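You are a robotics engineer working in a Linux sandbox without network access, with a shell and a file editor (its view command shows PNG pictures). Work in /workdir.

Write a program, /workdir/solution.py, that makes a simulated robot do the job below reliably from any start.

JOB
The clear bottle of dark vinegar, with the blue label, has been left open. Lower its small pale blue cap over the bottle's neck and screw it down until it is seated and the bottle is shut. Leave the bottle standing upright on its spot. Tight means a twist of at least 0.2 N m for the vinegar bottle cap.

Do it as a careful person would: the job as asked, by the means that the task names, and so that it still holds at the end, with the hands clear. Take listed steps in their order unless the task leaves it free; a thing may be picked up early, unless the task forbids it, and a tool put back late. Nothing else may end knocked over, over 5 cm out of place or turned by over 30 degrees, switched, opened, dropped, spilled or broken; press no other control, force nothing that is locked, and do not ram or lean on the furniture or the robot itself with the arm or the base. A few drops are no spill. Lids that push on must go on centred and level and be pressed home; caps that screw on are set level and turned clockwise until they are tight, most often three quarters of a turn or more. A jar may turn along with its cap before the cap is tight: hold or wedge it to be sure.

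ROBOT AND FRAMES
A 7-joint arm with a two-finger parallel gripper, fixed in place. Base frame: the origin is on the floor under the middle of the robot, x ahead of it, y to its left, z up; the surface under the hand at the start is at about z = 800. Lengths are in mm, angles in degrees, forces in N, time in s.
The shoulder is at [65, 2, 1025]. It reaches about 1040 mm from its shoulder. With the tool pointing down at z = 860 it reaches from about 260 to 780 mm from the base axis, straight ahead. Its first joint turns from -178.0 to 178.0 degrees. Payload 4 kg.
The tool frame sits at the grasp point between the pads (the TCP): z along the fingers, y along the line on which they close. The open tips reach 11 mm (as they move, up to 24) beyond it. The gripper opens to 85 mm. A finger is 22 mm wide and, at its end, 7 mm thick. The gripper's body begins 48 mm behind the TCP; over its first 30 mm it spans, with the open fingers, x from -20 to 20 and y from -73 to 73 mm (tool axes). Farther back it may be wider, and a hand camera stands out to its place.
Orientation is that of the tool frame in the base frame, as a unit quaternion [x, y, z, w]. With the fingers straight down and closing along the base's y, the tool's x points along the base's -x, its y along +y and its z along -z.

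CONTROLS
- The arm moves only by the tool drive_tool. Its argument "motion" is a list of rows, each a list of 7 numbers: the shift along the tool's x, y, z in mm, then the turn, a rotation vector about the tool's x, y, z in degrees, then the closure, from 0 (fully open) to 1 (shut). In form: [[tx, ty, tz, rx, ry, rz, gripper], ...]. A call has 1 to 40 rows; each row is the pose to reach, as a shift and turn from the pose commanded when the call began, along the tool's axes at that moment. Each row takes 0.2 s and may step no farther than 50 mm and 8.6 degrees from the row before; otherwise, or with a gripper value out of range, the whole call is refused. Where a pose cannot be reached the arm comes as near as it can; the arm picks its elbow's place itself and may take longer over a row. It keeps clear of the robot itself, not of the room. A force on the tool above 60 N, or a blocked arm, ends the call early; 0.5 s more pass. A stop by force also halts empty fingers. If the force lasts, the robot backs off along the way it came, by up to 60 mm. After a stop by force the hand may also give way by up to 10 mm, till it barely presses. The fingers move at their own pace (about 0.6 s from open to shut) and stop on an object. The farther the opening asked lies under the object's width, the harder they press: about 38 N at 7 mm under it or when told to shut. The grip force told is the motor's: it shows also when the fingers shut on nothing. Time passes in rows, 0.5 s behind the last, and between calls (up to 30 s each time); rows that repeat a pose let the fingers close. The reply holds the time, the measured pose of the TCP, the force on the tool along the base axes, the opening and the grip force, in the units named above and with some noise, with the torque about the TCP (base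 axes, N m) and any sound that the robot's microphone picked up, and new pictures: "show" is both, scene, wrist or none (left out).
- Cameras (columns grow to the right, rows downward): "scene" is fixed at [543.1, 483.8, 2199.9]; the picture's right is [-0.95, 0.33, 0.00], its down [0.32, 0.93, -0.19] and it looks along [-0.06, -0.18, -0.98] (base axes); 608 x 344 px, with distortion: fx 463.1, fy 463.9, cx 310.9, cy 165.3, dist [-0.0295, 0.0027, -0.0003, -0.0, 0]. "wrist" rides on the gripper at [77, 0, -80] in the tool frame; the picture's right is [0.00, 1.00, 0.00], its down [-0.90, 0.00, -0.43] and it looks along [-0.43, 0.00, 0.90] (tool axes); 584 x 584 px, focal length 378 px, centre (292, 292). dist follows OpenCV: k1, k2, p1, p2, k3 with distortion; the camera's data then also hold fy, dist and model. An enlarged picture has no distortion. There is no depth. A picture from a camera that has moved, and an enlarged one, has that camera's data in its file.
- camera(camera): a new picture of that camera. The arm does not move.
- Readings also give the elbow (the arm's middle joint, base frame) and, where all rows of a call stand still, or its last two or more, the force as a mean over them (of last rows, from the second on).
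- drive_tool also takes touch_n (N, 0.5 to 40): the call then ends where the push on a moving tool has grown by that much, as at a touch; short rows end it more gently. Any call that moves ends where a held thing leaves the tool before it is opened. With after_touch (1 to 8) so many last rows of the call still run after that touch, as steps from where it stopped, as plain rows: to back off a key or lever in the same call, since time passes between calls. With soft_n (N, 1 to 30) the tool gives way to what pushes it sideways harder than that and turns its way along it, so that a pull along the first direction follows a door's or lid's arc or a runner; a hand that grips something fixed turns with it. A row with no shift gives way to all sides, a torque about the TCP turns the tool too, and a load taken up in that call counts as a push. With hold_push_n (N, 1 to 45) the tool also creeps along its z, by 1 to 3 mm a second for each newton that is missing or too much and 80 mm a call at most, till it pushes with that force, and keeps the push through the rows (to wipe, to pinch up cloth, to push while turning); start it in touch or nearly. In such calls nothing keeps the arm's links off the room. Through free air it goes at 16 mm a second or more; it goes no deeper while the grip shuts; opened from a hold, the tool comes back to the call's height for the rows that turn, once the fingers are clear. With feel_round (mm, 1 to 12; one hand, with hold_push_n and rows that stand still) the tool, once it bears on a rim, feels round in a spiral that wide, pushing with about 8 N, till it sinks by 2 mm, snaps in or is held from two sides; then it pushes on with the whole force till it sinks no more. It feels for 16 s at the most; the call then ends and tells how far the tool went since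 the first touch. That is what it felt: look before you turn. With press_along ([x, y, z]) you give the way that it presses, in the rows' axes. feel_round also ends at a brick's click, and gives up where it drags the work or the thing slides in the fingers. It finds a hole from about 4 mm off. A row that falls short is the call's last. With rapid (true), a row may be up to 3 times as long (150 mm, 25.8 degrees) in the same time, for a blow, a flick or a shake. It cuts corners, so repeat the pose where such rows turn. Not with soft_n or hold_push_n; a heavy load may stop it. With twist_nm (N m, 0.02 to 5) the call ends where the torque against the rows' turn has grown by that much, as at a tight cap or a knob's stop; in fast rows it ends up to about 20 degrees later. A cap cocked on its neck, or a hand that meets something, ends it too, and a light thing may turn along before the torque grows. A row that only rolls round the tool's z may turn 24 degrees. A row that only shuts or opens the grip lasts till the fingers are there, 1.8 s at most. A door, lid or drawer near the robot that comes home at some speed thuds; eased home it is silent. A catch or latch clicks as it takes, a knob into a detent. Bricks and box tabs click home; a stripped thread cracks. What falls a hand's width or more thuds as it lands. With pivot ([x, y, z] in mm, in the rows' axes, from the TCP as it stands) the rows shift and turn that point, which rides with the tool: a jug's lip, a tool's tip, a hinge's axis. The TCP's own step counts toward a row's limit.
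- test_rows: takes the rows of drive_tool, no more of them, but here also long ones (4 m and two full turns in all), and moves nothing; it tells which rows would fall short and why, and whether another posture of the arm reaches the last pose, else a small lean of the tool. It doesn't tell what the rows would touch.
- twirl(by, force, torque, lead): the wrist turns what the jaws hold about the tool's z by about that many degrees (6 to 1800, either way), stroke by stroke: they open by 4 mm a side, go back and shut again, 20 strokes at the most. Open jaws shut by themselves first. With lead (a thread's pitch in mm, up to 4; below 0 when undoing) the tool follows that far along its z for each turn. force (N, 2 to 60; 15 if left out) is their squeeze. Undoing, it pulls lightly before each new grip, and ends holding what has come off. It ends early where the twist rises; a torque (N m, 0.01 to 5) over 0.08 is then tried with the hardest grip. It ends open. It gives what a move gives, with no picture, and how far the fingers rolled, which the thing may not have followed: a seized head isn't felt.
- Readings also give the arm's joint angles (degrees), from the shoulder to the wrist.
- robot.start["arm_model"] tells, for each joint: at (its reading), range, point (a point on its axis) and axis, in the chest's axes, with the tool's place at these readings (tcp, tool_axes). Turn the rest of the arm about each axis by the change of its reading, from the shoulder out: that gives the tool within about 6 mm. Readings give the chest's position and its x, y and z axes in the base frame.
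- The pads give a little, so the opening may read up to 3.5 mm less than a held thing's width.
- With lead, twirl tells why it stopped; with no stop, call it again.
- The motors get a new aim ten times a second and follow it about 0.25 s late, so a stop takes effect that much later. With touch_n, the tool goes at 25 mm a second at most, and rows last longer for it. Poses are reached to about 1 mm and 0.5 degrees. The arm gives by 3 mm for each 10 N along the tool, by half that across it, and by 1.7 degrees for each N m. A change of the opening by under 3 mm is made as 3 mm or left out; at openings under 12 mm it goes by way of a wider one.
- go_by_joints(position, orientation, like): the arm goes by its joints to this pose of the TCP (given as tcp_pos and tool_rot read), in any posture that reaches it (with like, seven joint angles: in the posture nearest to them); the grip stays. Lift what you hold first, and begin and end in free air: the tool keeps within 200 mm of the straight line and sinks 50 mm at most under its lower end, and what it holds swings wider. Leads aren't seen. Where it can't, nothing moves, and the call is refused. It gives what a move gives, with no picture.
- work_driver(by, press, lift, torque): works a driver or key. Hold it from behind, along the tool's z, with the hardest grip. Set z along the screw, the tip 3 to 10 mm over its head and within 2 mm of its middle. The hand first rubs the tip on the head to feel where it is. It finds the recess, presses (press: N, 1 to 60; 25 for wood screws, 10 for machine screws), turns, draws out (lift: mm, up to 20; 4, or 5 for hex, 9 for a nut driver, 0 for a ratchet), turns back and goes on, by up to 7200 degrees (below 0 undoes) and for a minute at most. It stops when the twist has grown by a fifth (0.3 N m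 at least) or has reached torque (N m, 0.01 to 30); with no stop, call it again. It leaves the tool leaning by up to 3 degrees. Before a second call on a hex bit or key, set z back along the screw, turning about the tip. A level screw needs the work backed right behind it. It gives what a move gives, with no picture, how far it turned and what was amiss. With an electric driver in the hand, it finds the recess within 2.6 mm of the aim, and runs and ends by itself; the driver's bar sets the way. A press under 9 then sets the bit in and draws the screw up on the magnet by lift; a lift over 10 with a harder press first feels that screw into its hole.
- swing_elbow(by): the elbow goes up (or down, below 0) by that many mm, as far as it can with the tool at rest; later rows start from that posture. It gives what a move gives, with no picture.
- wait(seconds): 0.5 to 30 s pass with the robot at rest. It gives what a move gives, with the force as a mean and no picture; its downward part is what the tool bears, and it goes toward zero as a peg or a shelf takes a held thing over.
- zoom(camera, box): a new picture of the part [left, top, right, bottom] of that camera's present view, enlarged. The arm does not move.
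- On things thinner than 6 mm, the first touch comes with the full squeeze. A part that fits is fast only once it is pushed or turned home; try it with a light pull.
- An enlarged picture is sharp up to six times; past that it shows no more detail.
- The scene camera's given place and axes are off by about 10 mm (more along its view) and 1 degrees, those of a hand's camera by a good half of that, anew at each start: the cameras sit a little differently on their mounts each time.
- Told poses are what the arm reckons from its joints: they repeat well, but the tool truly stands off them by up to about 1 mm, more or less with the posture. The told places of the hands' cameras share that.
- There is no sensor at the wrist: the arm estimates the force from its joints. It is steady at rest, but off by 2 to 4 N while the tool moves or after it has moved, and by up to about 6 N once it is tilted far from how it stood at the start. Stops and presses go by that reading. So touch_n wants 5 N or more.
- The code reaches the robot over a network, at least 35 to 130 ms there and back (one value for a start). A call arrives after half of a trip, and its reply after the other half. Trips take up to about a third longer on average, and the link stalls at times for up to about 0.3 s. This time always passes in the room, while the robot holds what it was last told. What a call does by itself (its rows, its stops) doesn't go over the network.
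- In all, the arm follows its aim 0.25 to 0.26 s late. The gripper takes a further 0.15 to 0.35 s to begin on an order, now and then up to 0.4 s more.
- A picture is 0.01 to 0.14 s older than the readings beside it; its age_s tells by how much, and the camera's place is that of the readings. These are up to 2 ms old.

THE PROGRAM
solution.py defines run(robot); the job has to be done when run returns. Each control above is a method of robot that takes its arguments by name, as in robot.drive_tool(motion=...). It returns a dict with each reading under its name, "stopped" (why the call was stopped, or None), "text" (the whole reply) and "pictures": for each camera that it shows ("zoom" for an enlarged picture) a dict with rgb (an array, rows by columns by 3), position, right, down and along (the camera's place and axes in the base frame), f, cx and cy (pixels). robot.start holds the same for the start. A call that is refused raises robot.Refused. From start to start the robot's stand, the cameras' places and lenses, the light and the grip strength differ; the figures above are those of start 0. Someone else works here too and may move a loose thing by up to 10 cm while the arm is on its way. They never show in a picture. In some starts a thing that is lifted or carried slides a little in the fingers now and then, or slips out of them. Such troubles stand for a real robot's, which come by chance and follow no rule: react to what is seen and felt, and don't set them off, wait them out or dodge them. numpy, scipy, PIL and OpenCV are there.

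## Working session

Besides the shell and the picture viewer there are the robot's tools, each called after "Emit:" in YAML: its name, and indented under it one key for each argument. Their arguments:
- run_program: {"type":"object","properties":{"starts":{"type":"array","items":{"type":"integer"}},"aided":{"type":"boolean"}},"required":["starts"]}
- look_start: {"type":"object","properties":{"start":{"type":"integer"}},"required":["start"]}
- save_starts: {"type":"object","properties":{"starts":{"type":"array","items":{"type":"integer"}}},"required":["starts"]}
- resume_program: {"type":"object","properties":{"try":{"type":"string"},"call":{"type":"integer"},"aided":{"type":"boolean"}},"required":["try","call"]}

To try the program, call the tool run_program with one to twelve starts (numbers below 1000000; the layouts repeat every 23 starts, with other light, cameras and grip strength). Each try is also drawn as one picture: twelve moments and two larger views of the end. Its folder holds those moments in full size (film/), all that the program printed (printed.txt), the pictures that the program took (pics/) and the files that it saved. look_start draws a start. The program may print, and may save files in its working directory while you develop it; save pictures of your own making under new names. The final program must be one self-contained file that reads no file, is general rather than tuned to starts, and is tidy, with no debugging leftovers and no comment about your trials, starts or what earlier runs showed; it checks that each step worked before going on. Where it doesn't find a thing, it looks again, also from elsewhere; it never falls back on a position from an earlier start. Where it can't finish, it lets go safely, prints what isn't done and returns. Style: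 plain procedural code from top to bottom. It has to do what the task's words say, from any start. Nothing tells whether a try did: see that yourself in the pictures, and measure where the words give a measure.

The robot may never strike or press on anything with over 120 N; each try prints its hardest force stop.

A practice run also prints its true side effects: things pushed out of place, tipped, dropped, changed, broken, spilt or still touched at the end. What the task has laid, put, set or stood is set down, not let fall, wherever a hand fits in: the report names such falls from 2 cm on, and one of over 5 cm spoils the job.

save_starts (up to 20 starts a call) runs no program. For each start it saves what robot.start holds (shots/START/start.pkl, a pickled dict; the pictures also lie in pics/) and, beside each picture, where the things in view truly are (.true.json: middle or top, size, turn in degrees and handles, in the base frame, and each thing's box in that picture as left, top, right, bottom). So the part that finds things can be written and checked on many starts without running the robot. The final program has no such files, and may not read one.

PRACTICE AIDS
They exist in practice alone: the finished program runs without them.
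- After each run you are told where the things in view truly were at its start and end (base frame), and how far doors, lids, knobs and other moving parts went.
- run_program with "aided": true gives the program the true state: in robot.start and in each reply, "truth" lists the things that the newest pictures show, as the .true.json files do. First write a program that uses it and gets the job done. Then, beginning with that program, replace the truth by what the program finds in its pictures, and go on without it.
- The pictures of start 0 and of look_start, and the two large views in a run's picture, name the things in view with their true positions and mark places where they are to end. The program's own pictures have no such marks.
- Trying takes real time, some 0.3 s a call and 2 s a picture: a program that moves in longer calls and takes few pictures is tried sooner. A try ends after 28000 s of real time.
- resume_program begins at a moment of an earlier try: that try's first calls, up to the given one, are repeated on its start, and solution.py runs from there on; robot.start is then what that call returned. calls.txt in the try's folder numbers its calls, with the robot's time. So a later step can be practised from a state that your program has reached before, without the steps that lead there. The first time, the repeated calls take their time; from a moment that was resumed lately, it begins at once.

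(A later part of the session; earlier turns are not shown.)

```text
truly, at the end (base frame, mm): vinegar bottle middle [557.0, 619.0, 899.0], turned -31.0 degrees; vinegar bottle cap middle [554.0, 621.0, 1005.0], turned -56.0 degrees; salt jar lid middle [488.0, 659.0, 896.0], turned to -0.0 degrees (shut 0.0, open 85.0); oil jug lid middle [426.0, 717.0, 962.0], turned to -0.0 degrees (shut 0.0, open 85.0); glass salt jar middle [477.0, 659.0, 845.0], turned -179.0 degrees; large soup bowl middle [589.0, 485.0, 855.0], turned 105.0 degrees; glass oil jug middle [415.0, 714.0, 877.0], turned -160.0 degrees; white china plate middle [590.0, 487.0, 823.0], turned -41.0 degrees; white china plate middle [593.0, 488.0, 817.0], turned 55.0 degrees; steel plate middle [594.0, 489.0, 812.0], turned -45.0 degrees; piece of raw pork middle [444.0, 448.0, 824.0]; small rice bowl middle [442.0, 445.0, 828.0], turned -65.0 degrees; sugar jar lid middle [360.0, 793.0, 896.0], turned to -0.0 degrees (shut 0.0, open 85.0); glass sugar jar middle [349.0, 790.0, 845.0], turned -167.0 degrees; dish soap pump middle [301.0, 842.0, 1042.0], slid to -0.0 (shut 0.0, open 16.0); leek middle [477.0, 316.0, 829.0], turned -45.0 degrees
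truly, parts that move: salt jar lid turns from 0 (shut) to 85 (open) degrees: -0 at the start, -0 to -0 on the way, -0 at the end; oil jug lid turns from 0 (shut) to 85 (open) degrees: -0 at the start, -0 to -0 on the way, -0 at the end; sugar jar lid turns from 0 (shut) to 85 (open) degrees: -0 at the start, -0 to -0 on the way, -0 at the end; dish soap pump slides from 0 (shut) to 16 (open) mm: -0 at the start, -0 to -0 on the way, -0 at the end
start t0 op85 | 382 212 831 y-45 t0 | 557 619 899 y-31 t0 | G 433 155 1161  
far t16 op85 | 382 212 831 y-45 t0 | 557 619 899 y-31 t0 | G 393 274 1130  
mid t18 op85 | 382 212 831 y-45 t0 | 557 619 899 y-31 t0 | G 489 487 1058  
near t20 op85 | - | 557 619 899 y-31 t0 | G 550 605 1050  
near t22 op85 | - | 557 619 899 y-31 t0 | G 557 605 1047  
over t27 op85 | 382 212 831 y-45 t0 | 557 619 899 y-31 t0 | G 417 130 1009  
app120 t28 op77 | 382 212 831 y-45 t0 | 557 619 899 y-31 t0 | G 400 137 931  
app50 t30 op77 | 382 212 831 y-45 t0 | 557 619 899 y-31 t0 | G 389 181 876  
app0 t32 op77 | 382 212 831 y-45 t0 | 557 619 899 y-31 t0 | G 383 211 838  
grip t34 op35 | 382 212 832 y-45 t0 | 557 619 899 y-31 t0 | G 383 211 838  
lift t35 op35 | 381 213 891 y-45 t0 | 557 619 899 y-31 t0 | G 382 212 898  
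up t36 op35 | 381 212 1052 y-44 t0 | 557 619 899 y-31 t0 | G 382 211 1058  
carry t39 op35 | 559 520 1041 y-57 t0 | 557 619 899 y-31 t0 | G 560 520 1048  
above t41 op35 | 555 619 1026 y-57 t0 | 557 619 899 y-31 t0 | G 556 618 1033  
above t43 op35 | 557 620 1027 y-85 t0 | 557 619 899 y-31 t0 | G 558 619 1034  
above t45 op35 | 556 620 1019 y-57 t1 | 557 619 899 y-31 t0 | G 556 619 1026  
on t47 op35 | 556 621 1012 y-57 t0 | 557 619 899 y-31 t0 | G 557 620 1019 stopped in row 9: the force on the tool changed by as much as was asked; the commanded pose now lies on the row's line, as far along as the tool got 
open t49 op47 | 554 621 1005 y-56 t18 | 557 619 899 y-31 t0 | G 557 620 1019

start 8: the program ran to its end; ended at 48 s after 28 calls; force stops 0; side effects: none; picture: runs/014_start8/film.png
truly, at the start (base frame, mm): vinegar bottle middle [593.0, 584.0, 899.0], turned -31.0 degrees; vinegar bottle cap middle [417.0, 177.0, 831.0], turned -45.0 degrees; bamboo chopping board middle [394.0, 247.0, 809.0], turned -45.0 degrees; leek middle [512.0, 281.0, 829.0], turned -45.0 degrees; glass wok lid middle [224.0, 338.0, 839.0], turned -45.0 degrees; scrap of leek skin middle [294.0, 116.0, 801.0], turned -40.0 degrees; small rice bowl middle [478.0, 410.0, 828.0], turned -65.0 degrees; piece of raw pork middle [480.0, 413.0, 824.0]
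truly, at the end (base frame, mm): vinegar bottle middle [593.0, 584.0, 899.0], turned -31.0 degrees; vinegar bottle cap middle [593.0, 584.0, 993.0], turned -54.0 degrees; salt jar lid middle [524.0, 624.0, 896.0], turned to -0.0 degrees (shut 0.0, open 85.0); oil jug lid middle [461.0, 682.0, 962.0], turned to -0.0 degrees (shut 0.0, open 85.0); glass salt jar middle [512.0, 624.0, 845.0], turned -179.0 degrees; large soup bowl middle [624.0, 449.0, 855.0], turned 105.0 degrees; glass oil jug middle [451.0, 678.0, 877.0], turned -160.0 degrees; white china plate middle [626.0, 451.0, 823.0], turned -41.0 degrees; white china plate middle [628.0, 452.0, 817.0], turned 55.0 degrees; steel plate middle [629.0, 454.0, 812.0], turned -45.0 degrees; piece of raw pork middle [480.0, 413.0, 824.0]; small rice bowl middle [478.0, 410.0, 828.0], turned -65.0 degrees; sugar jar lid middle [396.0, 757.0, 896.0], turned to -0.0 degrees (shut 0.0, open 85.0); glass sugar jar middle [384.0, 755.0, 845.0], turned -167.0 degrees; dish soap pump middle [336.0, 807.0, 1042.0], slid to -0.0 (shut 0.0, open 16.0); leek middle [512.0, 281.0, 829.0], turned -45.0 degrees
truly, parts that move: salt jar lid turns from 0 (shut) to 85 (open) degrees: -0 at the start, -0 to -0 on the way, -0 at the end; oil jug lid turns from 0 (shut) to 85 (open) degrees: -0 at the start, -0 to -0 on the way, -0 at the end; sugar jar lid turns from 0 (shut) to 85 (open) degrees: -0 at the start, -0 to -0 on the way, -0 at the end; dish soap pump slides from 0 (shut) to 16 (open) mm: -0 at the start, -0 to -0 on the way, -0 at the end
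start t0 op85 | 417 177 831 y-45 t0 | 593 584 899 y-31 t0 | G 381 234 1164  
far t15 op85 | 417 177 831 y-45 t0 | 593 584 899 y-31 t0 | G 393 275 1130  
mid t17 op85 | 417 177 831 y-45 t0 | 593 584 899 y-31 t0 | G 518 454 1057  
near t20 op85 | - | 593 584 899 y-31 t0 | G 587 570 1049  
near t21 op85 | - | 593 584 899 y-31 t0 | G 591 569 1048  
over t26 op85 | 417 177 831 y-45 t0 | 593 584 899 y-31 t0 | G 417 129 1009  
app120 t28 op77 | 417 177 831 y-45 t0 | 593 584 899 y-31 t0 | G 426 100 930  
app50 t29 op77 | 417 177 831 y-45 t0 | 593 584 899 y-31 t0 | G 420 145 876  
app0 t31 op77 | 417 177 831 y-45 t0 | 593 584 899 y-31 t0 | G 418 177 838  
grip t32 op35 | 417 177 832 y-45 t0 | 593 584 899 y-31 t0 | G 418 177 839  
lift t34 op35 | 417 177 891 y-45 t0 | 593 584 899 y-31 t0 | G 417 176 898  
up t35 op35 | 416 177 1050 y-45 t0 | 593 584 899 y-31 t0 | G 417 177 1057  
carry t38 op35 | 591 485 1042 y-54 t0 | 593 584 899 y-31 t0 | G 591 485 1049  
above t39 op35 | 592 583 1027 y-54 t0 | 593 584 899 y-31 t0 | G 592 583 1034  
above t41 op35 | 594 584 1027 y-81 t0 | 593 584 899 y-31 t0 | G 593 584 1034  
above t43 op35 | 593 585 1018 y-54 t0 | 593 584 899 y-31 t0 | G 593 584 1025  
on t47 op35 | 594 584 993 y-54 t0 | 594 585 899 y-31 t0 | G 594 584 1000 stopped in row 16: the force on the tool changed by as much as was asked; the commanded pose now lies on the row's line, as far along as the tool got 
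open t48 op47 | 593 584 993 y-54 t0 | 593 584 899 y-31 t0 | G 593 583 1000

start 9: the program ran to its end; ended at 46 s after 28 calls; force stops 0; side effects: none; picture: runs/014_start9/film.png
truly, at the start (base frame, mm): vinegar bottle middle [628.0, 548.0, 899.0], turned -31.0 degrees; glass wok lid middle [260.0, 303.0, 839.0], turned -45.0 degrees; vinegar bottle cap middle [453.0, 141.0, 831.0], turned -45.0 degrees; bamboo chopping board middle [430.0, 211.0, 809.0], turned -45.0 degrees
truly, at the end (base frame, mm): vinegar bottle middle [628.0, 546.0, 899.0], turned -31.0 degrees; vinegar bottle cap middle [628.0, 546.0, 993.0], turned -55.0 degrees; salt jar lid middle [559.0, 589.0, 896.0], turned to -0.0 degrees (shut 0.0, open 85.0); oil jug lid middle [497.0, 646.0, 962.0], turned to -0.0 degrees (shut 0.0, open 85.0); glass salt jar middle [548.0, 588.0, 845.0], turned -179.0 degrees; large soup bowl middle [660.0, 414.0, 855.0], turned 105.0 degrees; glass oil jug middle [486.0, 643.0, 877.0], turned -160.0 degrees; white china plate middle [661.0, 416.0, 823.0], turned -41.0 degrees; white china plate middle [664.0, 417.0, 817.0], turned 55.0 degrees; steel plate middle [665.0, 418.0, 812.0], turned -45.0 degrees; piece of raw pork middle [515.0, 377.0, 824.0]; small rice bowl middle [513.0, 374.0, 828.0], turned -65.0 degrees; sugar jar lid middle [431.0, 722.0, 896.0], turned to -0.0 degrees (shut 0.0, open 85.0); glass sugar jar middle [420.0, 719.0, 845.0], turned -167.0 degrees; dish soap pump middle [372.0, 772.0, 1042.0], slid to -0.0 (shut 0.0, open 16.0); leek middle [548.0, 245.0, 829.0], turned -45.0 degrees
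truly, parts that move: oil jug lid turns from 0 (shut) to 85 (open) degrees: -0 at the start, -0 to -0 on the way, -0 at the end; salt jar lid turns from 0 (shut) to 85 (open) degrees: -0 at the start, -0 to -0 on the way, -0 at the end; sugar jar lid turns from 0 (shut) to 85 (open) degrees: -0 at the start, -0 to -0 on the way, -0 at the end; dish soap pump slides from 0 (shut) to 16 (open) mm: -0 at the start, -0 to -0 on the way, -0 at the end
start t0 op85 | 453 141 831 y-45 t0 | 628 548 899 y-31 t0 | G 302 224 1190  
far t15 op85 | 453 141 831 y-45 t0 | 628 548 899 y-31 t0 | G 394 276 1130  
mid t17 op85 | 453 141 831 y-45 t0 | 628 548 899 y-31 t0 | G 542 425 1057  
near t18 op85 | - | 628 548 899 y-31 t0 | G 620 536 1049  
near t20 op85 | - | 628 548 899 y-31 t0 | G 627 533 1048  
over t24 op85 | 453 141 831 y-45 t0 | 628 548 899 y-31 t0 | G 416 131 1010  
app120 t26 op77 | 453 141 831 y-45 t0 | 628 548 899 y-31 t0 | G 454 64 930  
app50 t27 op77 | 453 141 831 y-45 t0 | 628 548 899 y-31 t0 | G 452 109 876  
app0 t28 op77 | 453 141 831 y-45 t0 | 628 548 899 y-31 t0 | G 454 141 838  
grip t30 op36 | 454 142 832 y-46 t0 | 628 548 899 y-31 t0 | G 454 141 839  
lift t31 op36 | 453 142 891 y-45 t1 | 628 548 899 y-31 t0 | G 453 141 898  
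up t32 op36 | 452 141 1050 y-46 t0 | 628 548 899 y-31 t0 | G 453 140 1057  
carry t36 op36 | 616 449 1042 y-51 t1 | 628 548 899 y-31 t0 | G 616 449 1049  
above t37 op35 | 628 548 1026 y-55 t0 | 628 548 899 y-31 t0 | G 628 549 1034  
above t40 op35 | 629 548 1027 y-83 t0 | 628 548 899 y-31 t0 | G 629 548 1035  
above t41 op35 | 628 548 1018 y-55 t1 | 628 548 899 y-31 t0 | G 628 549 1025  
on t45 op35 | 629 547 993 y-55 t0 | 628 547 899 y-31 t0 | G 629 547 1000 stopped in row 16: the force on the tool changed by as much as was asked; the commanded pose now lies on the row's line, as far along as the tool got 
open t46 op47 | 628 546 993 y-55 t0 | 628 546 899 y-31 t0 | G 628 548 1000

start 10: the program ran to its end; ended at 45 s after 28 calls; force stops 0; side effects: none; picture: runs/014_start10/film.png
truly, at the start (base frame, mm): vinegar bottle middle [557.0, 619.0, 899.0], turned -31.0 degrees; vinegar bottle cap middle [382.0, 212.0, 831.0], turned -45.0 degrees; bamboo chopping board middle [359.0, 282.0, 809.0], turned -45.0 degrees; glass wok lid middle [189.0, 374.0, 839.0], turned -45.0 degrees; leek middle [477.0, 316.0, 829.0], turned -45.0 degrees; small rice bowl middle [442.0, 445.0, 828.0], turned -65.0 degrees; piece of raw pork middle [444.0, 448.0, 824.0]; scrap of leek skin middle [259.0, 151.0, 801.0], turned -40.0 degrees; large soup bowl middle [589.0, 485.0, 855.0], turned 105.0 degrees; white china plate middle [590.0, 487.0, 823.0], turned -41.0 degrees; white china plate middle [593.0, 488.0, 817.0], turned 55.0 degrees; steel plate middle [594.0, 489.0, 812.0], turned -45.0 degrees; salt jar lid middle [488.0, 659.0, 896.0], turned to -0.0 degrees (shut 0.0, open 85.0); oil jug lid middle [426.0, 717.0, 962.0], turned to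 -0.0 degrees (shut 0.0, open 85.0)
truly, at the end (base frame, mm): vinegar bottle middle [557.0, 619.0, 899.0], turned -31.0 degrees; vinegar bottle cap middle [557.0, 619.0, 993.0], turned -56.0 degrees; salt jar lid middle [488.0, 659.0, 896.0], turned to -0.0 degrees (shut 0.0, open 85.0); oil jug lid middle [426.0, 717.0, 962.0], turned to -0.0 degrees (shut 0.0, open 85.0); glass salt jar middle [477.0, 659.0, 845.0], turned -179.0 degrees; large soup bowl middle [589.0, 485.0, 855.0], turned 105.0 degrees; glass oil jug middle [415.0, 714.0, 877.0], turned -160.0 degrees; white china plate middle [590.0, 487.0, 823.0], turned -41.0 degrees; white china plate middle [593.0, 488.0, 817.0], turned 55.0 degrees; steel plate middle [594.0, 489.0, 812.0], turned -45.0 degrees; piece of raw pork middle [444.0, 448.0, 824.0]; small rice bowl middle [442.0, 445.0, 828.0], turned -65.0 degrees; sugar jar lid middle [360.0, 793.0, 896.0], turned to -0.0 degrees (shut 0.0, open 85.0); glass sugar jar middle [349.0, 790.0, 845.0], turned -167.0 degrees; dish soap pump middle [301.0, 842.0, 1042.0], slid to -0.0 (shut 0.0, open 16.0); leek middle [477.0, 316.0, 829.0], turned -45.0 degrees
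truly, parts that move: salt jar lid turns from 0 (shut) to 85 (open) degrees: -0 at the start, -0 to -0 on the way, -0 at the end; oil jug lid turns from 0 (shut) to 85 (open) degrees: -0 at the start, -0 to -0 on the way, -0 at the end; sugar jar lid turns from 0 (shut) to 85 (open) degrees: -0 at the start, -0 to -0 on the way, -0 at the end; dish soap pump slides from 0 (shut) to 16 (open) mm: -0 at the start, -0 to -0 on the way, -0 at the end
start t0 op85 | 382 212 831 y-45 t0 | 557 619 899 y-31 t0 | G 335 316 1096  
far t15 op85 | 382 212 831 y-45 t0 | 557 619 899 y-31 t0 | G 393 275 1131  
mid t17 op85 | 382 212 831 y-45 t0 | 557 619 899 y-31 t0 | G 489 486 1056  
near t18 op85 | - | 557 619 899 y-31 t0 | G 550 606 1048  
near t20 op85 | - | 557 619 899 y-31 t0 | G 558 603 1048  
over t25 op85 | 382 212 831 y-45 t0 | 557 619 899 y-31 t0 | G 417 131 1010  
app120 t26 op77 | 382 212 831 y-45 t0 | 557 619 899 y-31 t0 | G 400 136 930  
app50 t28 op77 | 382 212 831 y-45 t0 | 557 619 899 y-31 t0 | G 389 181 876  
app0 t29 op77 | 382 212 831 y-45 t0 | 557 619 899 y-31 t0 | G 382 212 838  
grip t31 op35 | 382 212 832 y-45 t0 | 557 619 899 y-31 t0 | G 383 212 839  
lift t32 op35 | 382 212 890 y-44 t0 | 557 619 899 y-31 t0 | G 382 212 897  
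up t33 op35 | 381 212 1051 y-44 t0 | 557 619 899 y-31 t0 | G 381 212 1058  
carry t36 op35 | 558 520 1039 y-54 t1 | 557 619 899 y-31 t0 | G 559 520 1046  
above t38 op35 | 556 618 1028 y-54 t1 | 557 619 899 y-31 t0 | G 557 619 1035  
above t39 op35 | 556 619 1028 y-82 t1 | 557 619 899 y-31 t0 | G 557 619 1035  
above t41 op35 | 555 619 1018 y-54 t1 | 557 619 899 y-31 t0 | G 556 619 1025  
on t43 op35 | 557 619 1011 y-54 t1 | 557 619 899 y-31 t0 | G 557 620 1017 stopped in row 9: the force on the tool changed by as much as was asked; the commanded pose now lies on the row's line, as far along as the tool got 
open t44 op47 | 557 619 993 y-56 t0 | 557 619 899 y-31 t0 | G 557 620 1018

start 11: the program ran to its end; ended at 47 s after 28 calls; force stops 0; side effects: none; picture: runs/014_start11/film.png
truly, at the start (base frame, mm): vinegar bottle middle [593.0, 584.0, 899.0], turned -31.0 degrees; glass wok lid middle [224.0, 338.0, 839.0], turned -45.0 degrees; bamboo chopping board middle [394.0, 247.0, 809.0], turned -45.0 degrees; small rice bowl middle [478.0, 410.0, 828.0], turned -65.0 degrees; piece of raw pork middle [480.0, 413.0, 824.0]; vinegar bottle cap middle [417.0, 177.0, 831.0], turned -45.0 degrees; leek middle [512.0, 281.0, 829.0], turned -45.0 degrees; scrap of leek skin middle [294.0, 116.0, 801.0], turned -40.0 degrees; oil jug lid middle [461.0, 682.0, 962.0], turned to -0.0 degrees (shut 0.0, open 85.0); salt jar lid middle [524.0, 624.0, 896.0], turned to -0.0 degrees (shut 0.0, open 85.0); large soup bowl middle [624.0, 449.0, 855.0], turned 105.0 degrees; pink dish rag middle [185.0, 767.0, 1063.0], its own corners [[172.0, 812.0, 990.0], [166.0, 756.0, 990.0], [184.0, 716.0, 1003.0], [204.0, 794.0, 989.0]], 21% lying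 open; glass oil jug middle [451.0, 678.0, 877.0], turned -160.0 degrees; glass salt jar middle [512.0, 624.0, 845.0], turned -179.0 degrees; lettuce leaf middle [210.0, 540.0, 714.0], turned -177.0 degrees; white china plate middle [626.0, 451.0, 823.0], turned -41.0 degrees
truly, at the end (base frame, mm): vinegar bottle middle [592.0, 584.0, 899.0], turned -31.0 degrees; vinegar bottle cap middle [592.0, 584.0, 993.0], turned -54.0 degrees; salt jar lid middle [524.0, 624.0, 896.0], turned to -0.0 degrees (shut 0.0, open 85.0); oil jug lid middle [461.0, 682.0, 962.0], turned to -0.0 degrees (shut 0.0, open 85.0); glass salt jar middle [512.0, 624.0, 845.0], turned -179.0 degrees; large soup bowl middle [624.0, 449.0, 855.0], turned 105.0 degrees; glass oil jug middle [451.0, 678.0, 877.0], turned -160.0 degrees; white china plate middle [626.0, 451.0, 823.0], turned -41.0 degrees; white china plate middle [628.0, 452.0, 817.0], turned 55.0 degrees; steel plate middle [629.0, 454.0, 812.0], turned -45.0 degrees; piece of raw pork middle [480.0, 413.0, 824.0]; small rice bowl middle [478.0, 410.0, 828.0], turned -65.0 degrees; sugar jar lid middle [396.0, 757.0, 896.0], turned to -0.0 degrees (shut 0.0, open 85.0); glass sugar jar middle [384.0, 755.0, 845.0], turned -167.0 degrees; dish soap pump middle [336.0, 807.0, 1042.0], slid to -0.0 (shut 0.0, open 16.0); leek middle [512.0, 281.0, 829.0], turned -45.0 degrees
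truly, parts that move: oil jug lid turns from 0 (shut) to 85 (open) degrees: -0 at the start, -0 to -0 on the way, -0 at the end; salt jar lid turns from 0 (shut) to 85 (open) degrees: -0 at the start, -0 to -0 on the way, -0 at the end; sugar jar lid turns from 0 (shut) to 85 (open) degrees: -0 at the start, -0 to -0 on the way, -0 at the end; dish soap pump slides from 0 (shut) to 16 (open) mm: -0 at the start, -0 to -0 on the way, -0 at the end
start t0 op85 | 417 177 831 y-45 t0 | 593 584 899 y-31 t0 | G 297 351 1096  
far t14 op85 | 417 177 831 y-45 t0 | 593 584 899 y-31 t0 | G 393 276 1130  
mid t16 op85 | 417 177 831 y-45 t0 | 593 584 899 y-31 t0 | G 516 455 1058  
near t18 op85 | - | 593 584 899 y-31 t0 | G 587 571 1049  
near t20 op85 | - | 593 584 899 y-31 t0 | G 592 568 1049  
over t23 op85 | 417 177 831 y-45 t0 | 593 584 899 y-31 t0 | G 418 129 1012  
app120 t25 op77 | 417 177 831 y-45 t0 | 593 584 899 y-31 t0 | G 426 101 930  
app50 t26 op77 | 417 177 831 y-45 t0 | 593 584 899 y-31 t0 | G 420 145 877  
app0 t28 op77 | 417 177 831 y-45 t0 | 593 584 899 y-31 t0 | G 417 177 837  
grip t30 op35 | 417 177 832 y-45 t0 | 593 584 899 y-31 t0 | G 417 177 837  
lift t31 op35 | 417 178 893 y-45 t0 | 593 584 899 y-31 t0 | G 417 177 899  
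up t33 op35 | 417 177 1051 y-45 t0 | 593 584 899 y-31 t0 | G 417 177 1057  
carry t36 op35 | 589 485 1044 y-54 t0 | 593 584 899 y-31 t0 | G 589 485 1050  
above t37 op35 | 593 584 1028 y-54 t0 | 593 584 899 y-31 t0 | G 593 584 1034  
above t40 op35 | 594 585 1027 y-82 t0 | 593 584 899 y-31 t0 | G 593 585 1033  
above t41 op35 | 594 584 1020 y-54 t0 | 593 584 899 y-31 t0 | G 594 584 1026  
on t46 op35 | 592 584 993 y-54 t0 | 592 584 899 y-31 t0 | G 593 583 999 stopped in row 17: the force on the tool changed by as much as was asked; the commanded pose now lies on the row's line, as far along as the tool got 
open t47 op46 | 592 584 993 y-54 t0 | 592 584 899 y-31 t0 | G 593 583 998

start 12: the program ran to its end; ended at 48 s after 28 calls; force stops 0; side effects: none; picture: runs/014_start12/film.png
truly, at the start (base frame, mm): vinegar bottle middle [558.0, 619.0, 899.0], turned -31.0 degrees; vinegar bottle cap middle [382.0, 212.0, 831.0], turned -45.0 degrees; scrap of leek skin middle [259.0, 151.0, 801.0], turned -40.0 degrees; bamboo chopping board middle [359.0, 282.0, 809.0], turned -45.0 degrees; leek middle [477.0, 316.0, 829.0], turned -45.0 degrees; glass wok lid middle [189.0, 374.0, 839.0], turned -45.0 degrees
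truly, at the end (base frame, mm): vinegar bottle middle [557.0, 621.0, 899.0], turned -31.0 degrees; vinegar bottle cap middle [557.0, 621.0, 993.0], turned -57.0 degrees; salt jar lid middle [489.0, 659.0, 896.0], turned to -0.0 degrees (shut 0.0, open 85.0); oil jug lid middle [426.0, 717.0, 962.0], turned to -0.0 degrees (shut 0.0, open 85.0); glass salt jar middle [477.0, 659.0, 845.0], turned -179.0 degrees; large soup bowl middle [589.0, 484.0, 855.0], turned 105.0 degrees; glass oil jug middle [416.0, 713.0, 877.0], turned -160.0 degrees; white china plate middle [591.0, 486.0, 823.0], turned -41.0 degrees; white china plate middle [593.0, 488.0, 817.0], turned 55.0 degrees; steel plate middle [594.0, 489.0, 812.0], turned -45.0 degrees; piece of raw pork middle [444.0, 448.0, 824.0]; small rice bowl middle [443.0, 445.0, 828.0], turned -65.0 degrees; sugar jar lid middle [361.0, 793.0, 896.0], turned to -0.0 degrees (shut 0.0, open 85.0); glass sugar jar middle [349.0, 790.0, 845.0], turned -167.0 degrees; dish soap pump middle [301.0, 842.0, 1042.0], slid to -0.0 (shut 0.0, open 16.0); leek middle [477.0, 316.0, 829.0], turned -45.0 degrees
truly, parts that move: salt jar lid turns from 0 (shut) to 85 (open) degrees: -0 at the start, -0 to -0 on the way, -0 at the end; oil jug lid turns from 0 (shut) to 85 (open) degrees: -0 at the start, -0 to -0 on the way, -0 at the end; sugar jar lid turns from 0 (shut) to 85 (open) degrees: -0 at the start, -0 to -0 on the way, -0 at the end; dish soap pump slides from 0 (shut) to 16 (open) mm: -0 at the start, -0 to -0 on the way, -0 at the end; kitchen scale tare button slides from 0 (shut) to 2 (open) mm: -0 at the start, -0 to -0 on the way, -0 at the end
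start t0 op85 | 382 212 831 y-45 t0 | 558 619 899 y-31 t0 | G 355 126 1129  
far t16 op85 | 382 212 831 y-45 t0 | 558 619 899 y-31 t0 | G 393 275 1129  
mid t18 op85 | 382 212 831 y-45 t0 | 558 619 899 y-31 t0 | G 489 486 1057  
near t20 op85 | - | 558 619 899 y-31 t0 | G 552 606 1048  
near t22 op85 | - | 558 619 899 y-31 t0 | G 558 603 1048  
over t26 op85 | 382 212 831 y-45 t0 | 558 619 899 y-31 t0 | G 417 130 1010  
app120 t28 op77 | 382 212 831 y-45 t0 | 558 619 899 y-31 t0 | G 400 138 931  
app50 t30 op77 | 382 212 831 y-45 t0 | 558 619 899 y-31 t0 | G 389 181 875  
app0 t31 op77 | 382 212 831 y-45 t0 | 558 619 899 y-31 t0 | G 382 212 838  
grip t32 op35 | 382 212 832 y-45 t0 | 558 619 899 y-31 t0 | G 382 211 838  
lift t34 op35 | 382 213 891 y-45 t0 | 558 619 899 y-31 t0 | G 382 212 899  
up t35 op35 | 383 213 1050 y-45 t0 | 558 619 899 y-31 t0 | G 383 212 1057  
carry t38 op35 | 561 521 1039 y-57 t1 | 558 619 899 y-31 t0 | G 561 520 1046  
above t39 op35 | 558 619 1027 y-57 t0 | 558 619 899 y-31 t0 | G 558 618 1034  
above t41 op35 | 559 620 1028 y-85 t0 | 558 619 899 y-31 t0 | G 558 619 1035  
above t42 op35 | 558 620 1018 y-57 t0 | 558 619 899 y-31 t0 | G 558 619 1025  
on t47 op35 | 557 620 993 y-57 t0 | 557 621 899 y-31 t0 | G 557 619 1000 stopped in row 17: the force on the tool changed by as much as was asked; the commanded pose now lies on the row's line, as far along as the tool got 
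open t48 op47 | 557 621 993 y-57 t0 | 557 621 899 y-31 t0 | G 557 619 1000
```

```bash
cd /workdir; ls; ls dev runs; cat dev/lib.py; cat dev/geo.py; cat dev/m.py
```

```text
dev
pics
runs
shots
solution.py
start0
dev:
an1.py
an2.py
geo.py
kin.py
lib.py
m.py
mont.py
scene0.png
scene1.png
v.png
wrist0.png
wrist1.png

runs:
002_start1
004_start2
005_start2
006_start2
007_start2
008_start2
009_start2
010_start2
011_start2
012_start2
013_start2
014_start0
014_start1
014_start10
014_start11
014_start12
014_start3
014_start4
014_start5
014_start6
014_start7
014_start8
014_start9
import numpy as np, cv2, time
from scipy.spatial.transform import Rotation as Rot
def frame(az,tilt,up=False):
    a,t=np.radians([az,tilt])
    z=np.array([np.sin(t)*np.cos(a),np.sin(t)*np.sin(a),-np.cos(t)]);y=np.array([-np.sin(a),np.cos(a),0])
    if up:y=-y
    return np.column_stack([np.cross(y,z),y,z])
def pose(r): return np.array(r['tcp_pos'],float),Rot.from_quat(r['tool_rot']).as_matrix()
def rows_to(r,p,R,g,step=40,turn=7.5):
    p0,R0=pose(r)
    d=R0.T@(np.array(p)-p0);w=Rot.from_matrix(R0.T@R).as_rotvec(degrees=True)
    n=int(max(1,np.ceil(np.linalg.norm(d)/step),np.ceil(np.linalg.norm(w)/turn)))
    return [[*(d*k/n).tolist(),*(w*k/n).tolist(),g] for k in range(1,n+1)]
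def move(robot,r,p,R,g,step=40,turn=7.5,**kw):
    rows=rows_to(r,p,R,g,step,turn)
    r=robot.drive_tool(motion=rows[:40],**kw)
    p1,R1=pose(r)
    print('move',np.round(p,1),'err',np.round(p1-p,1),np.round(Rot.from_matrix(R1@R.T).as_rotvec(degrees=True),1),'F',r['contact_force'],'T',r['torque'],'op',r['opening'],'J',r['joint angles'],r['stopped'])
    return r
def truth(r,name):
    t=r['truth']
    if isinstance(t,dict): t=t['things']
    for x in t:
        if x['name']==name: return x
import pickle
class Log:
    def __init__(s,robot): s.r=robot;s.L=[];s.start=robot.start;s.Refused=robot.Refused;s.tag=''
    def __getattr__(s,n):
        def f(**kw):
            r=getattr(s.r,n)(**kw);s.L.append((s.tag,n,kw,{k:v for k,v in r.items() if k!='pictures'}));return r
        return f
    def save(s): pickle.dump(s.L,open('log.pkl','wb'))
G=np.array([0,0,12.]);TILT=40
def st(r,tag=''):
    p,R=pose(r);g=p+R@G
    c=truth(r,'vinegar bottle cap');b=truth(r,'vinegar bottle')
    f=lambda c:c and '%d %d %d y%d t%d'%(*c['centre'],c['yaw'],c['tilt'])
    F=np.array(r['contact_force']);Tg=np.array(r['torque'])+np.cross(-(R@G)/1000,F)
    e=np.array([-Tg[1]-.195*F[0],Tg[0]-.195*F[1]])/(abs(F[2])+3.5)*1000
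    print(tag,'G %.1f %.1f %.1f'%tuple(g),'az %.1f/%.1f/%.1f'%(np.degrees(np.arctan2(R[1,2],R[0,2])),np.degrees(np.arccos(-R[2,2])),np.degrees(R[2,1])),'F %.1f %.1f %.1f'%tuple(F),'T %.2f %.2f %.2f'%tuple(Tg),'e %d %d'%tuple(e),(r['stopped'] or '')[:40],'| c',f(c),'| b',f(b),'rel',(c['yaw']-b['yaw'])%360,r.get('sound',''))
def turn(robot,r,by,g,step,hold=0,**kw):
    p,R=pose(r);up=R.T@[0,0,1.]
    n=max(1,int(np.ceil(abs(by)/step)))
    rows=[[0,0,0,*(up*by*k/n).tolist(),g] for k in range(1,n+1)]
    if 'hold_push_n' in kw: kw['press_along']=(-up).tolist()
    return robot.drive_tool(motion=rows+rows[-1:]*hold,pivot=G.tolist(),**kw)
def shift(robot,r,d,g,w=(0,0,0),n=2,hold=2,**kw):
    p,R=pose(r);up=R.T@[0,0,1.]
    row=np.r_[R.T@d,R.T@w]
    rows=[[*(row*k/n).tolist(),g] for k in range(1,n+1)]
    if 'hold_push_n' in kw: kw['press_along']=(-up).tolist()
    return robot.drive_tool(motion=rows+rows[-1:]*hold,pivot=G.tolist(),**kw)
def goto(robot,r,g,az,grip):
    R=frame(az,TILT)
    for i in range(2): r=robot.drive_tool(motion=rows_to(r,g-R@G,R,grip,turn=5))
    return r
class Arm:
    def __init__(s,robot): s.robot=robot;s.r=robot.start;s.sync()
    def sync(s): p,s.R=pose(s.r);s.g=p+s.R@G
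    def drive(s,poses,grip,**kw):
        rows=[[*(s.R.T@(g-s.g)).tolist(),*Rot.from_matrix(s.R.T@R).as_rotvec(degrees=True).tolist(),grip] for g,R in poses]
        s.r=s.robot.drive_tool(motion=rows,pivot=G.tolist(),**kw)
        if s.r['stopped']: s.sync()
        else: s.g,s.R=poses[-1]
        return s.r
    def meas(s): p,R=pose(s.r);return p+R@G
def foot(r):
    p,R=pose(r);F=np.array(r['contact_force']);Tg=np.array(r['torque'])+np.cross(-(R@G)/1000,F)
    return np.array([-Tg[1]-.195*F[0],Tg[0]-.195*F[1],Tg[2]]),F
def loaded(g,az,N,lat=(0,0)):
    h=np.array([np.cos(np.radians(az)),np.sin(np.radians(az)),0])
    return g+np.r_[lat,0]+N*(-.18*h-[0,0,1.17]),frame(az,TILT-.115*N)
import json,cv2,numpy as np
def load(f):
    c=json.load(open(f+'.json'));c={k:np.array(v) if isinstance(v,list) else v for k,v in c.items()};c['rgb']=cv2.imread(f+'.png')[...,::-1].copy();return c
def ray(c,u,v):
    d=c['along']+c['right']*(u-c['cx'])/c['f']+c['down']*(v-c['cy'])/c['f'];return d/np.linalg.norm(d)
def tri(rs):
    A=0;b=0
    for o,d in rs:
        M=np.eye(3)-np.outer(d,d);A=A+M;b=b+M@o
    p=np.linalg.solve(A,b);return p,[round(float(np.linalg.norm(np.cross(p-o,d))),2) for o,d in rs]
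def proj(c,P):
    q=np.asarray(P)-c['position'];z=q@c['along'];return np.stack([c['cx']+c['f']*(q@c['right'])/z,c['cy']+c['f']*(q@c['down'])/z],-1)
import sys,cv2,numpy as np
# usage: m.py out cols size files...
out,cols,size=sys.argv[1],int(sys.argv[2]),int(sys.argv[3])
ims=[]
for f in sys.argv[4:]:
    im=cv2.imread(f)
    if 'scene' not in f and 'film' not in f and 'dev' not in f: im=im[::-1,::-1].copy()
    s=size/max(im.shape[:2]); im=cv2.resize(im,None,fx=s,fy=s,interpolation=cv2.INTER_AREA if s<1 else cv2.INTER_CUBIC)
    c=np.zeros((size,size,3),np.uint8);c[:im.shape[0],:im.shape[1]]=im[:size,:size]
    p=f.split('/');cv2.putText(c,(p[1] if len(p)>2 else '')+' '+p[-1][:-4],(3,14),0,.45,(0,255,255),1);ims.append(c)
while len(ims)%cols: ims.append(np.zeros_like(ims[0]))
cv2.imwrite(out,np.vstack([np.hstack(ims[i:i+cols]) for i in range(0,len(ims),cols)]))
```

```bash
cd /workdir; cat solution.py; ls runs/014_start0 runs/014_start0/pics; cat runs/014_start0/printed.txt | head -60
```

```text
import numpy as np, cv2, time
from scipy.spatial.transform import Rotation as Rot
def frame(az,tilt,up=False):
    a,t=np.radians([az,tilt])
    z=np.array([np.sin(t)*np.cos(a),np.sin(t)*np.sin(a),-np.cos(t)]);y=np.array([-np.sin(a),np.cos(a),0])
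    if up:y=-y
    return np.column_stack([np.cross(y,z),y,z])
def pose(r): return np.array(r['tcp_pos'],float),Rot.from_quat(r['tool_rot']).as_matrix()
def rows_to(r,p,R,g,step=40,turn=7.5):
    p0,R0=pose(r)
    d=R0.T@(np.array(p)-p0);w=Rot.from_matrix(R0.T@R).as_rotvec(degrees=True)
    n=int(max(1,np.ceil(np.linalg.norm(d)/step),np.ceil(np.linalg.norm(w)/turn)))
    return [[*(d*k/n).tolist(),*(w*k/n).tolist(),g] for k in range(1,n+1)]
def move(robot,r,p,R,g,step=40,turn=7.5,**kw):
    rows=rows_to(r,p,R,g,step,turn)
    r=robot.drive_tool(motion=rows[:40],**kw)
    p1,R1=pose(r)
    print('move',np.round(p,1),'err',np.round(p1-p,1),np.round(Rot.from_matrix(R1@R.T).as_rotvec(degrees=True),1),'F',r['contact_force'],'T',r['torque'],'op',r['opening'],'J',r['joint angles'],r['stopped'])
    return r
def truth(r,name):
    t=r['truth']
    if isinstance(t,dict): t=t['things']
    for x in t:
        if x['name']==name: return x
import pickle
class Log:
    def __init__(s,robot): s.r=robot;s.L=[];s.start=robot.start;s.Refused=robot.Refused;s.tag=''
    def __getattr__(s,n):
        def f(**kw):
            r=getattr(s.r,n)(**kw);s.L.append((s.tag,n,kw,{k:v for k,v in r.items() if k!='pictures'}));return r
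        return f
    def save(s): pickle.dump(s.L,open('log.pkl','wb'))
G=np.array([0,0,12.]);TILT=40
def st(r,tag=''):
    p,R=pose(r);g=p+R@G
    c=truth(r,'vinegar bottle cap');b=truth(r,'vinegar bottle')
    f=lambda c:c and '%d %d %d y%d t%d'%(*c['centre'],c['yaw'],c['tilt'])
    F=np.array(r['contact_force']);Tg=np.array(r['torque'])+np.cross(-(R@G)/1000,F)
    e=np.array([-Tg[1]-.195*F[0],Tg[0]-.195*F[1]])/(abs(F[2])+3.5)*1000
    print(tag,'G %.1f %.1f %.1f'%tuple(g),'az %.1f/%.1f/%.1f'%(np.degrees(np.arctan2(R[1,2],R[0,2])),np.degrees(np.arccos(-R[2,2])),np.degrees(R[2,1])),'F %.1f %.1f %.1f'%tuple(F),'T %.2f %.2f %.2f'%tuple(Tg),'e %d %d'%tuple(e),(r['stopped'] or '')[:40],'| c',f(c),'| b',f(b),'rel',(c['yaw']-b['yaw'])%360,r.get('sound',''))
def turn(robot,r,by,g,step,hold=0,**kw):
    p,R=pose(r);up=R.T@[0,0,1.]
    n=max(1,int(np.ceil(abs(by)/step)))
    rows=[[0,0,0,*(up*by*k/n).tolist(),g] for k in range(1,n+1)]
    if 'hold_push_n' in kw: kw['press_along']=(-up).tolist()
    return robot.drive_tool(motion=rows+rows[-1:]*hold,pivot=G.tolist(),**kw)
def shift(robot,r,d,g,w=(0,0,0),n=2,hold=2,**kw):
    p,R=pose(r);up=R.T@[0,0,1.]
    row=np.r_[R.T@d,R.T@w]
    rows=[[*(row*k/n).tolist(),g] for k in range(1,n+1)]
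    if 'hold_push_n' in kw: kw['press_along']=(-up).tolist()
    return robot.drive_tool(motion=rows+rows[-1:]*hold,pivot=G.tolist(),**kw)
def goto(robot,r,g,az,grip):
    R=frame(az,TILT)
    for i in range(2): r=robot.drive_tool(motion=rows_to(r,g-R@G,R,grip,turn=5))
    return r
class Arm:
    def __init__(s,robot): s.robot=robot;s.r=robot.start;s.sync()
    def sync(s): p,s.R=pose(s.r);s.g=p+s.R@G
    def drive(s,poses,grip,**kw):
        rows=[[*(s.R.T@(g-s.g)).tolist(),*Rot.from_matrix(s.R.T@R).as_rotvec(degrees=True).tolist(),grip] for g,R in poses]
        s.r=s.robot.drive_tool(motion=rows,pivot=G.tolist(),**kw)
        if s.r['stopped']: s.sync()
        else: s.g,s.R=poses[-1]
        return s.r
    def meas(s): p,R=pose(s.r);return p+R@G
def foot(r):
    p,R=pose(r);F=np.array(r['contact_force']);Tg=np.array(r['torque'])+np.cross(-(R@G)/1000,F)
    return np.array([-Tg[1]-.195*F[0],Tg[0]-.195*F[1],Tg[2]]),F
def loaded(g,az,N,lat=(0,0)):
    h=np.array([np.cos(np.radians(az)),np.sin(np.radians(az)),0])
    return g+np.r_[lat,0]+N*(-.18*h-[0,0,1.17]),frame(az,TILT-.115*N)
def hv(az): return np.array([np.cos(np.radians(az)),np.sin(np.radians(az)),0])
def run(robot):
    robot=Log(robot);r=robot.start;last={}
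    def T(tag):
        s=tag+' t%.0f op%.0f'%(r.get('clock',0),r.get('opening',0))
        for n in ('vinegar bottle cap','vinegar bottle'):
            t=truth(r,n)
            if t: last[n]=t;s+=' | %d %d %d y%d t%d'%(*t['centre'],t['yaw'],t['tilt'])
            else: s+=' | -'
        p,R=pose(r);s+=' | G %.0f %.0f %.0f'%tuple(p+R@G)
        print(s,r['stopped'] or '',r.get('sound',''))
    def go(g,az,tilt,grip,show='wrist',step=40,**kw):
        R=frame(az,tilt);return robot.drive_tool(motion=rows_to(r,g-R@G,R,grip,step=step),show=show,**kw)
    def zoom(P,half):
        c=r['pictures']['wrist'];q=P-c['position'];z=q@c['along'];u=c['cx']+c['f']*(q@c['right'])/z;v=c['cy']+c['f']*(q@c['down'])/z;h=c['f']*half/z
        robot.zoom(camera='wrist',box=[int(u-h),int(v-h),int(u-h)+int(2*h),int(v-h)+int(2*h)])
    T('start')
    R=frame(65,35)
    r=robot.go_by_joints(position=(480*hv(35)+[0,0,1130]).tolist(),orientation=Rot.from_matrix(R).as_quat().tolist(),like=[15,10,-20,100,0,45,-140])
    r=go(480*hv(35)+[0,0,1130],65,35,0,'both');T('far')
    N=np.array(last['vinegar bottle']['centre'])+[0,0,99];b=np.degrees(np.arctan2(N[1],N[0]-60))
    r=go(N-150*hv(b+12)+[0,0,60],b+12,40,0);T('mid');zoom(N-[0,0,12],35)
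    r=go(N-15*hv(b+10)+[0,0,50],b+10,40,0);T('near');zoom(N-[0,0,12],30)
    r=go(N-15*hv(b+42)+[0,0,50],b+42,40,0);T('near');zoom(N-[0,0,12],30)
    r=go(N-200*hv(b+42)+[0,0,50],b+42,40,0,'none')
    r=go(np.array([417,130,1010]),95,20,0);T('over')
    C=np.array(last['vinegar bottle cap']['centre']);az=np.degrees(np.arctan2(C[1],C[0]-60))+70
    for back in (120,50,0):
        C=np.array(last['vinegar bottle cap']['centre']);C[2]=last['vinegar bottle cap']['foot_top_z'][0]+20
        r=go(C-back*frame(az,40)[:,2],az,40,.1,step=25);T('app%d'%back)
        if np.linalg.norm((C-last['vinegar bottle cap']['centre'])[:2])<5: zoom(C-[0,0,6],30)
    r=robot.drive_tool(motion=[[0,0,0,0,0,0,1]],show='wrist');T('grip')
    r=go(C+[0,0,60],az,40,1,step=20);T('lift')
    r=go(C+[0,0,220],az,40,1);T('up')
    r=go(N-100*hv(b+40)+[0,0,50],b+40,40,1);T('carry')
    r=go(N+[0,0,36],b+40,40,1,step=25);T('above');zoom(N+[0,0,10],38)
    r=go(N+[0,0,36],b+12,40,1,step=25);T('above');zoom(N+[0,0,10],38)
    r=go(N+[0,0,27],b+40,40,1,step=25);T('above')
    r=go(N+[0,0,-5],b+40,40,1,step=2,touch_n=6);T('on');zoom(N+[0,0,-10],38)
    r=robot.drive_tool(motion=[[0,0,0,0,0,0,.45]],show='wrist');T('open')
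    robot.save()
runs/014_start0:
calls.txt
film
film.png
log.pkl
pics
printed.txt
solution.py

runs/014_start0/pics:
000_scene.json
000_scene.png
000_wrist.json
000_wrist.png
003_scene.json
003_scene.png
003_wrist.json
003_wrist.png
004_wrist.json
004_wrist.png
005_zoom.json
005_zoom.png
006_wrist.json
006_wrist.png
007_zoom.json
007_zoom.png
008_wrist.json
008_wrist.png
010_zoom.json
010_zoom.png
012_wrist.json
012_wrist.png
013_wrist.json
013_wrist.png
015_zoom.json
015_zoom.png
016_wrist.json
016_wrist.png
017_zoom.json
017_zoom.png
018_wrist.json
018_wrist.png
019_zoom.json
019_zoom.png
020_wrist.json
020_wrist.png
021_wrist.json
021_wrist.png
023_wrist.json
023_wrist.png
024_wrist.json
024_wrist.png
025_wrist.json
025_wrist.png
027_zoom.json
027_zoom.png
028_wrist.json
028_wrist.png
029_zoom.json
029_zoom.png
030_wrist.json
030_wrist.png
031_wrist.json
031_wrist.png
033_zoom.json
033_zoom.png
034_wrist.json
034_wrist.png
start t0 op85 | 452 142 831 y-45 t0 | 628 549 899 y-31 t0 | G 375 33 1154  
far t15 op85 | 452 142 831 y-45 t0 | 628 549 899 y-31 t0 | G 393 275 1130  
mid t17 op85 | 452 142 831 y-45 t0 | 628 549 899 y-31 t0 | G 544 425 1058  
near t18 op85 | - | 628 549 899 y-31 t0 | G 619 537 1048  
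near t20 op85 | - | 628 549 899 y-31 t0 | G 627 534 1048  
over t24 op85 | 452 142 831 y-45 t0 | 628 549 899 y-31 t0 | G 416 130 1011  
app120 t26 op77 | 452 142 831 y-45 t0 | 628 549 899 y-31 t0 | G 453 66 929  
app50 t27 op77 | 452 142 831 y-45 t0 | 628 549 899 y-31 t0 | G 452 110 877  
app0 t28 op77 | 452 142 831 y-45 t0 | 628 549 899 y-31 t0 | G 452 142 838  
grip t30 op36 | 452 142 832 y-45 t0 | 628 549 899 y-31 t0 | G 452 142 838  
lift t31 op36 | 452 142 892 y-45 t1 | 628 549 899 y-31 t0 | G 452 142 899  
up t32 op35 | 452 142 1052 y-45 t0 | 628 549 899 y-31 t0 | G 452 142 1059  
carry t36 op35 | 618 448 1043 y-51 t1 | 628 549 899 y-31 t0 | G 619 448 1049  
above t37 op35 | 627 549 1026 y-51 t1 | 628 549 899 y-31 t0 | G 627 550 1033  
above t39 op35 | 628 549 1027 y-79 t0 | 628 549 899 y-31 t0 | G 629 550 1034  
above t41 op35 | 628 548 1019 y-51 t1 | 628 549 899 y-31 t0 | G 628 549 1025  
on t45 op36 | 627 549 993 y-52 t1 | 627 549 899 y-31 t1 | G 628 549 999 stopped in row 17: the force on the tool changed by as much as was asked; the commanded pose now lies on the row's line, as far along as the tool got 
open t46 op47 | 626 549 993 y-51 t0 | 626 549 899 y-31 t0 | G 627 549 999  
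```

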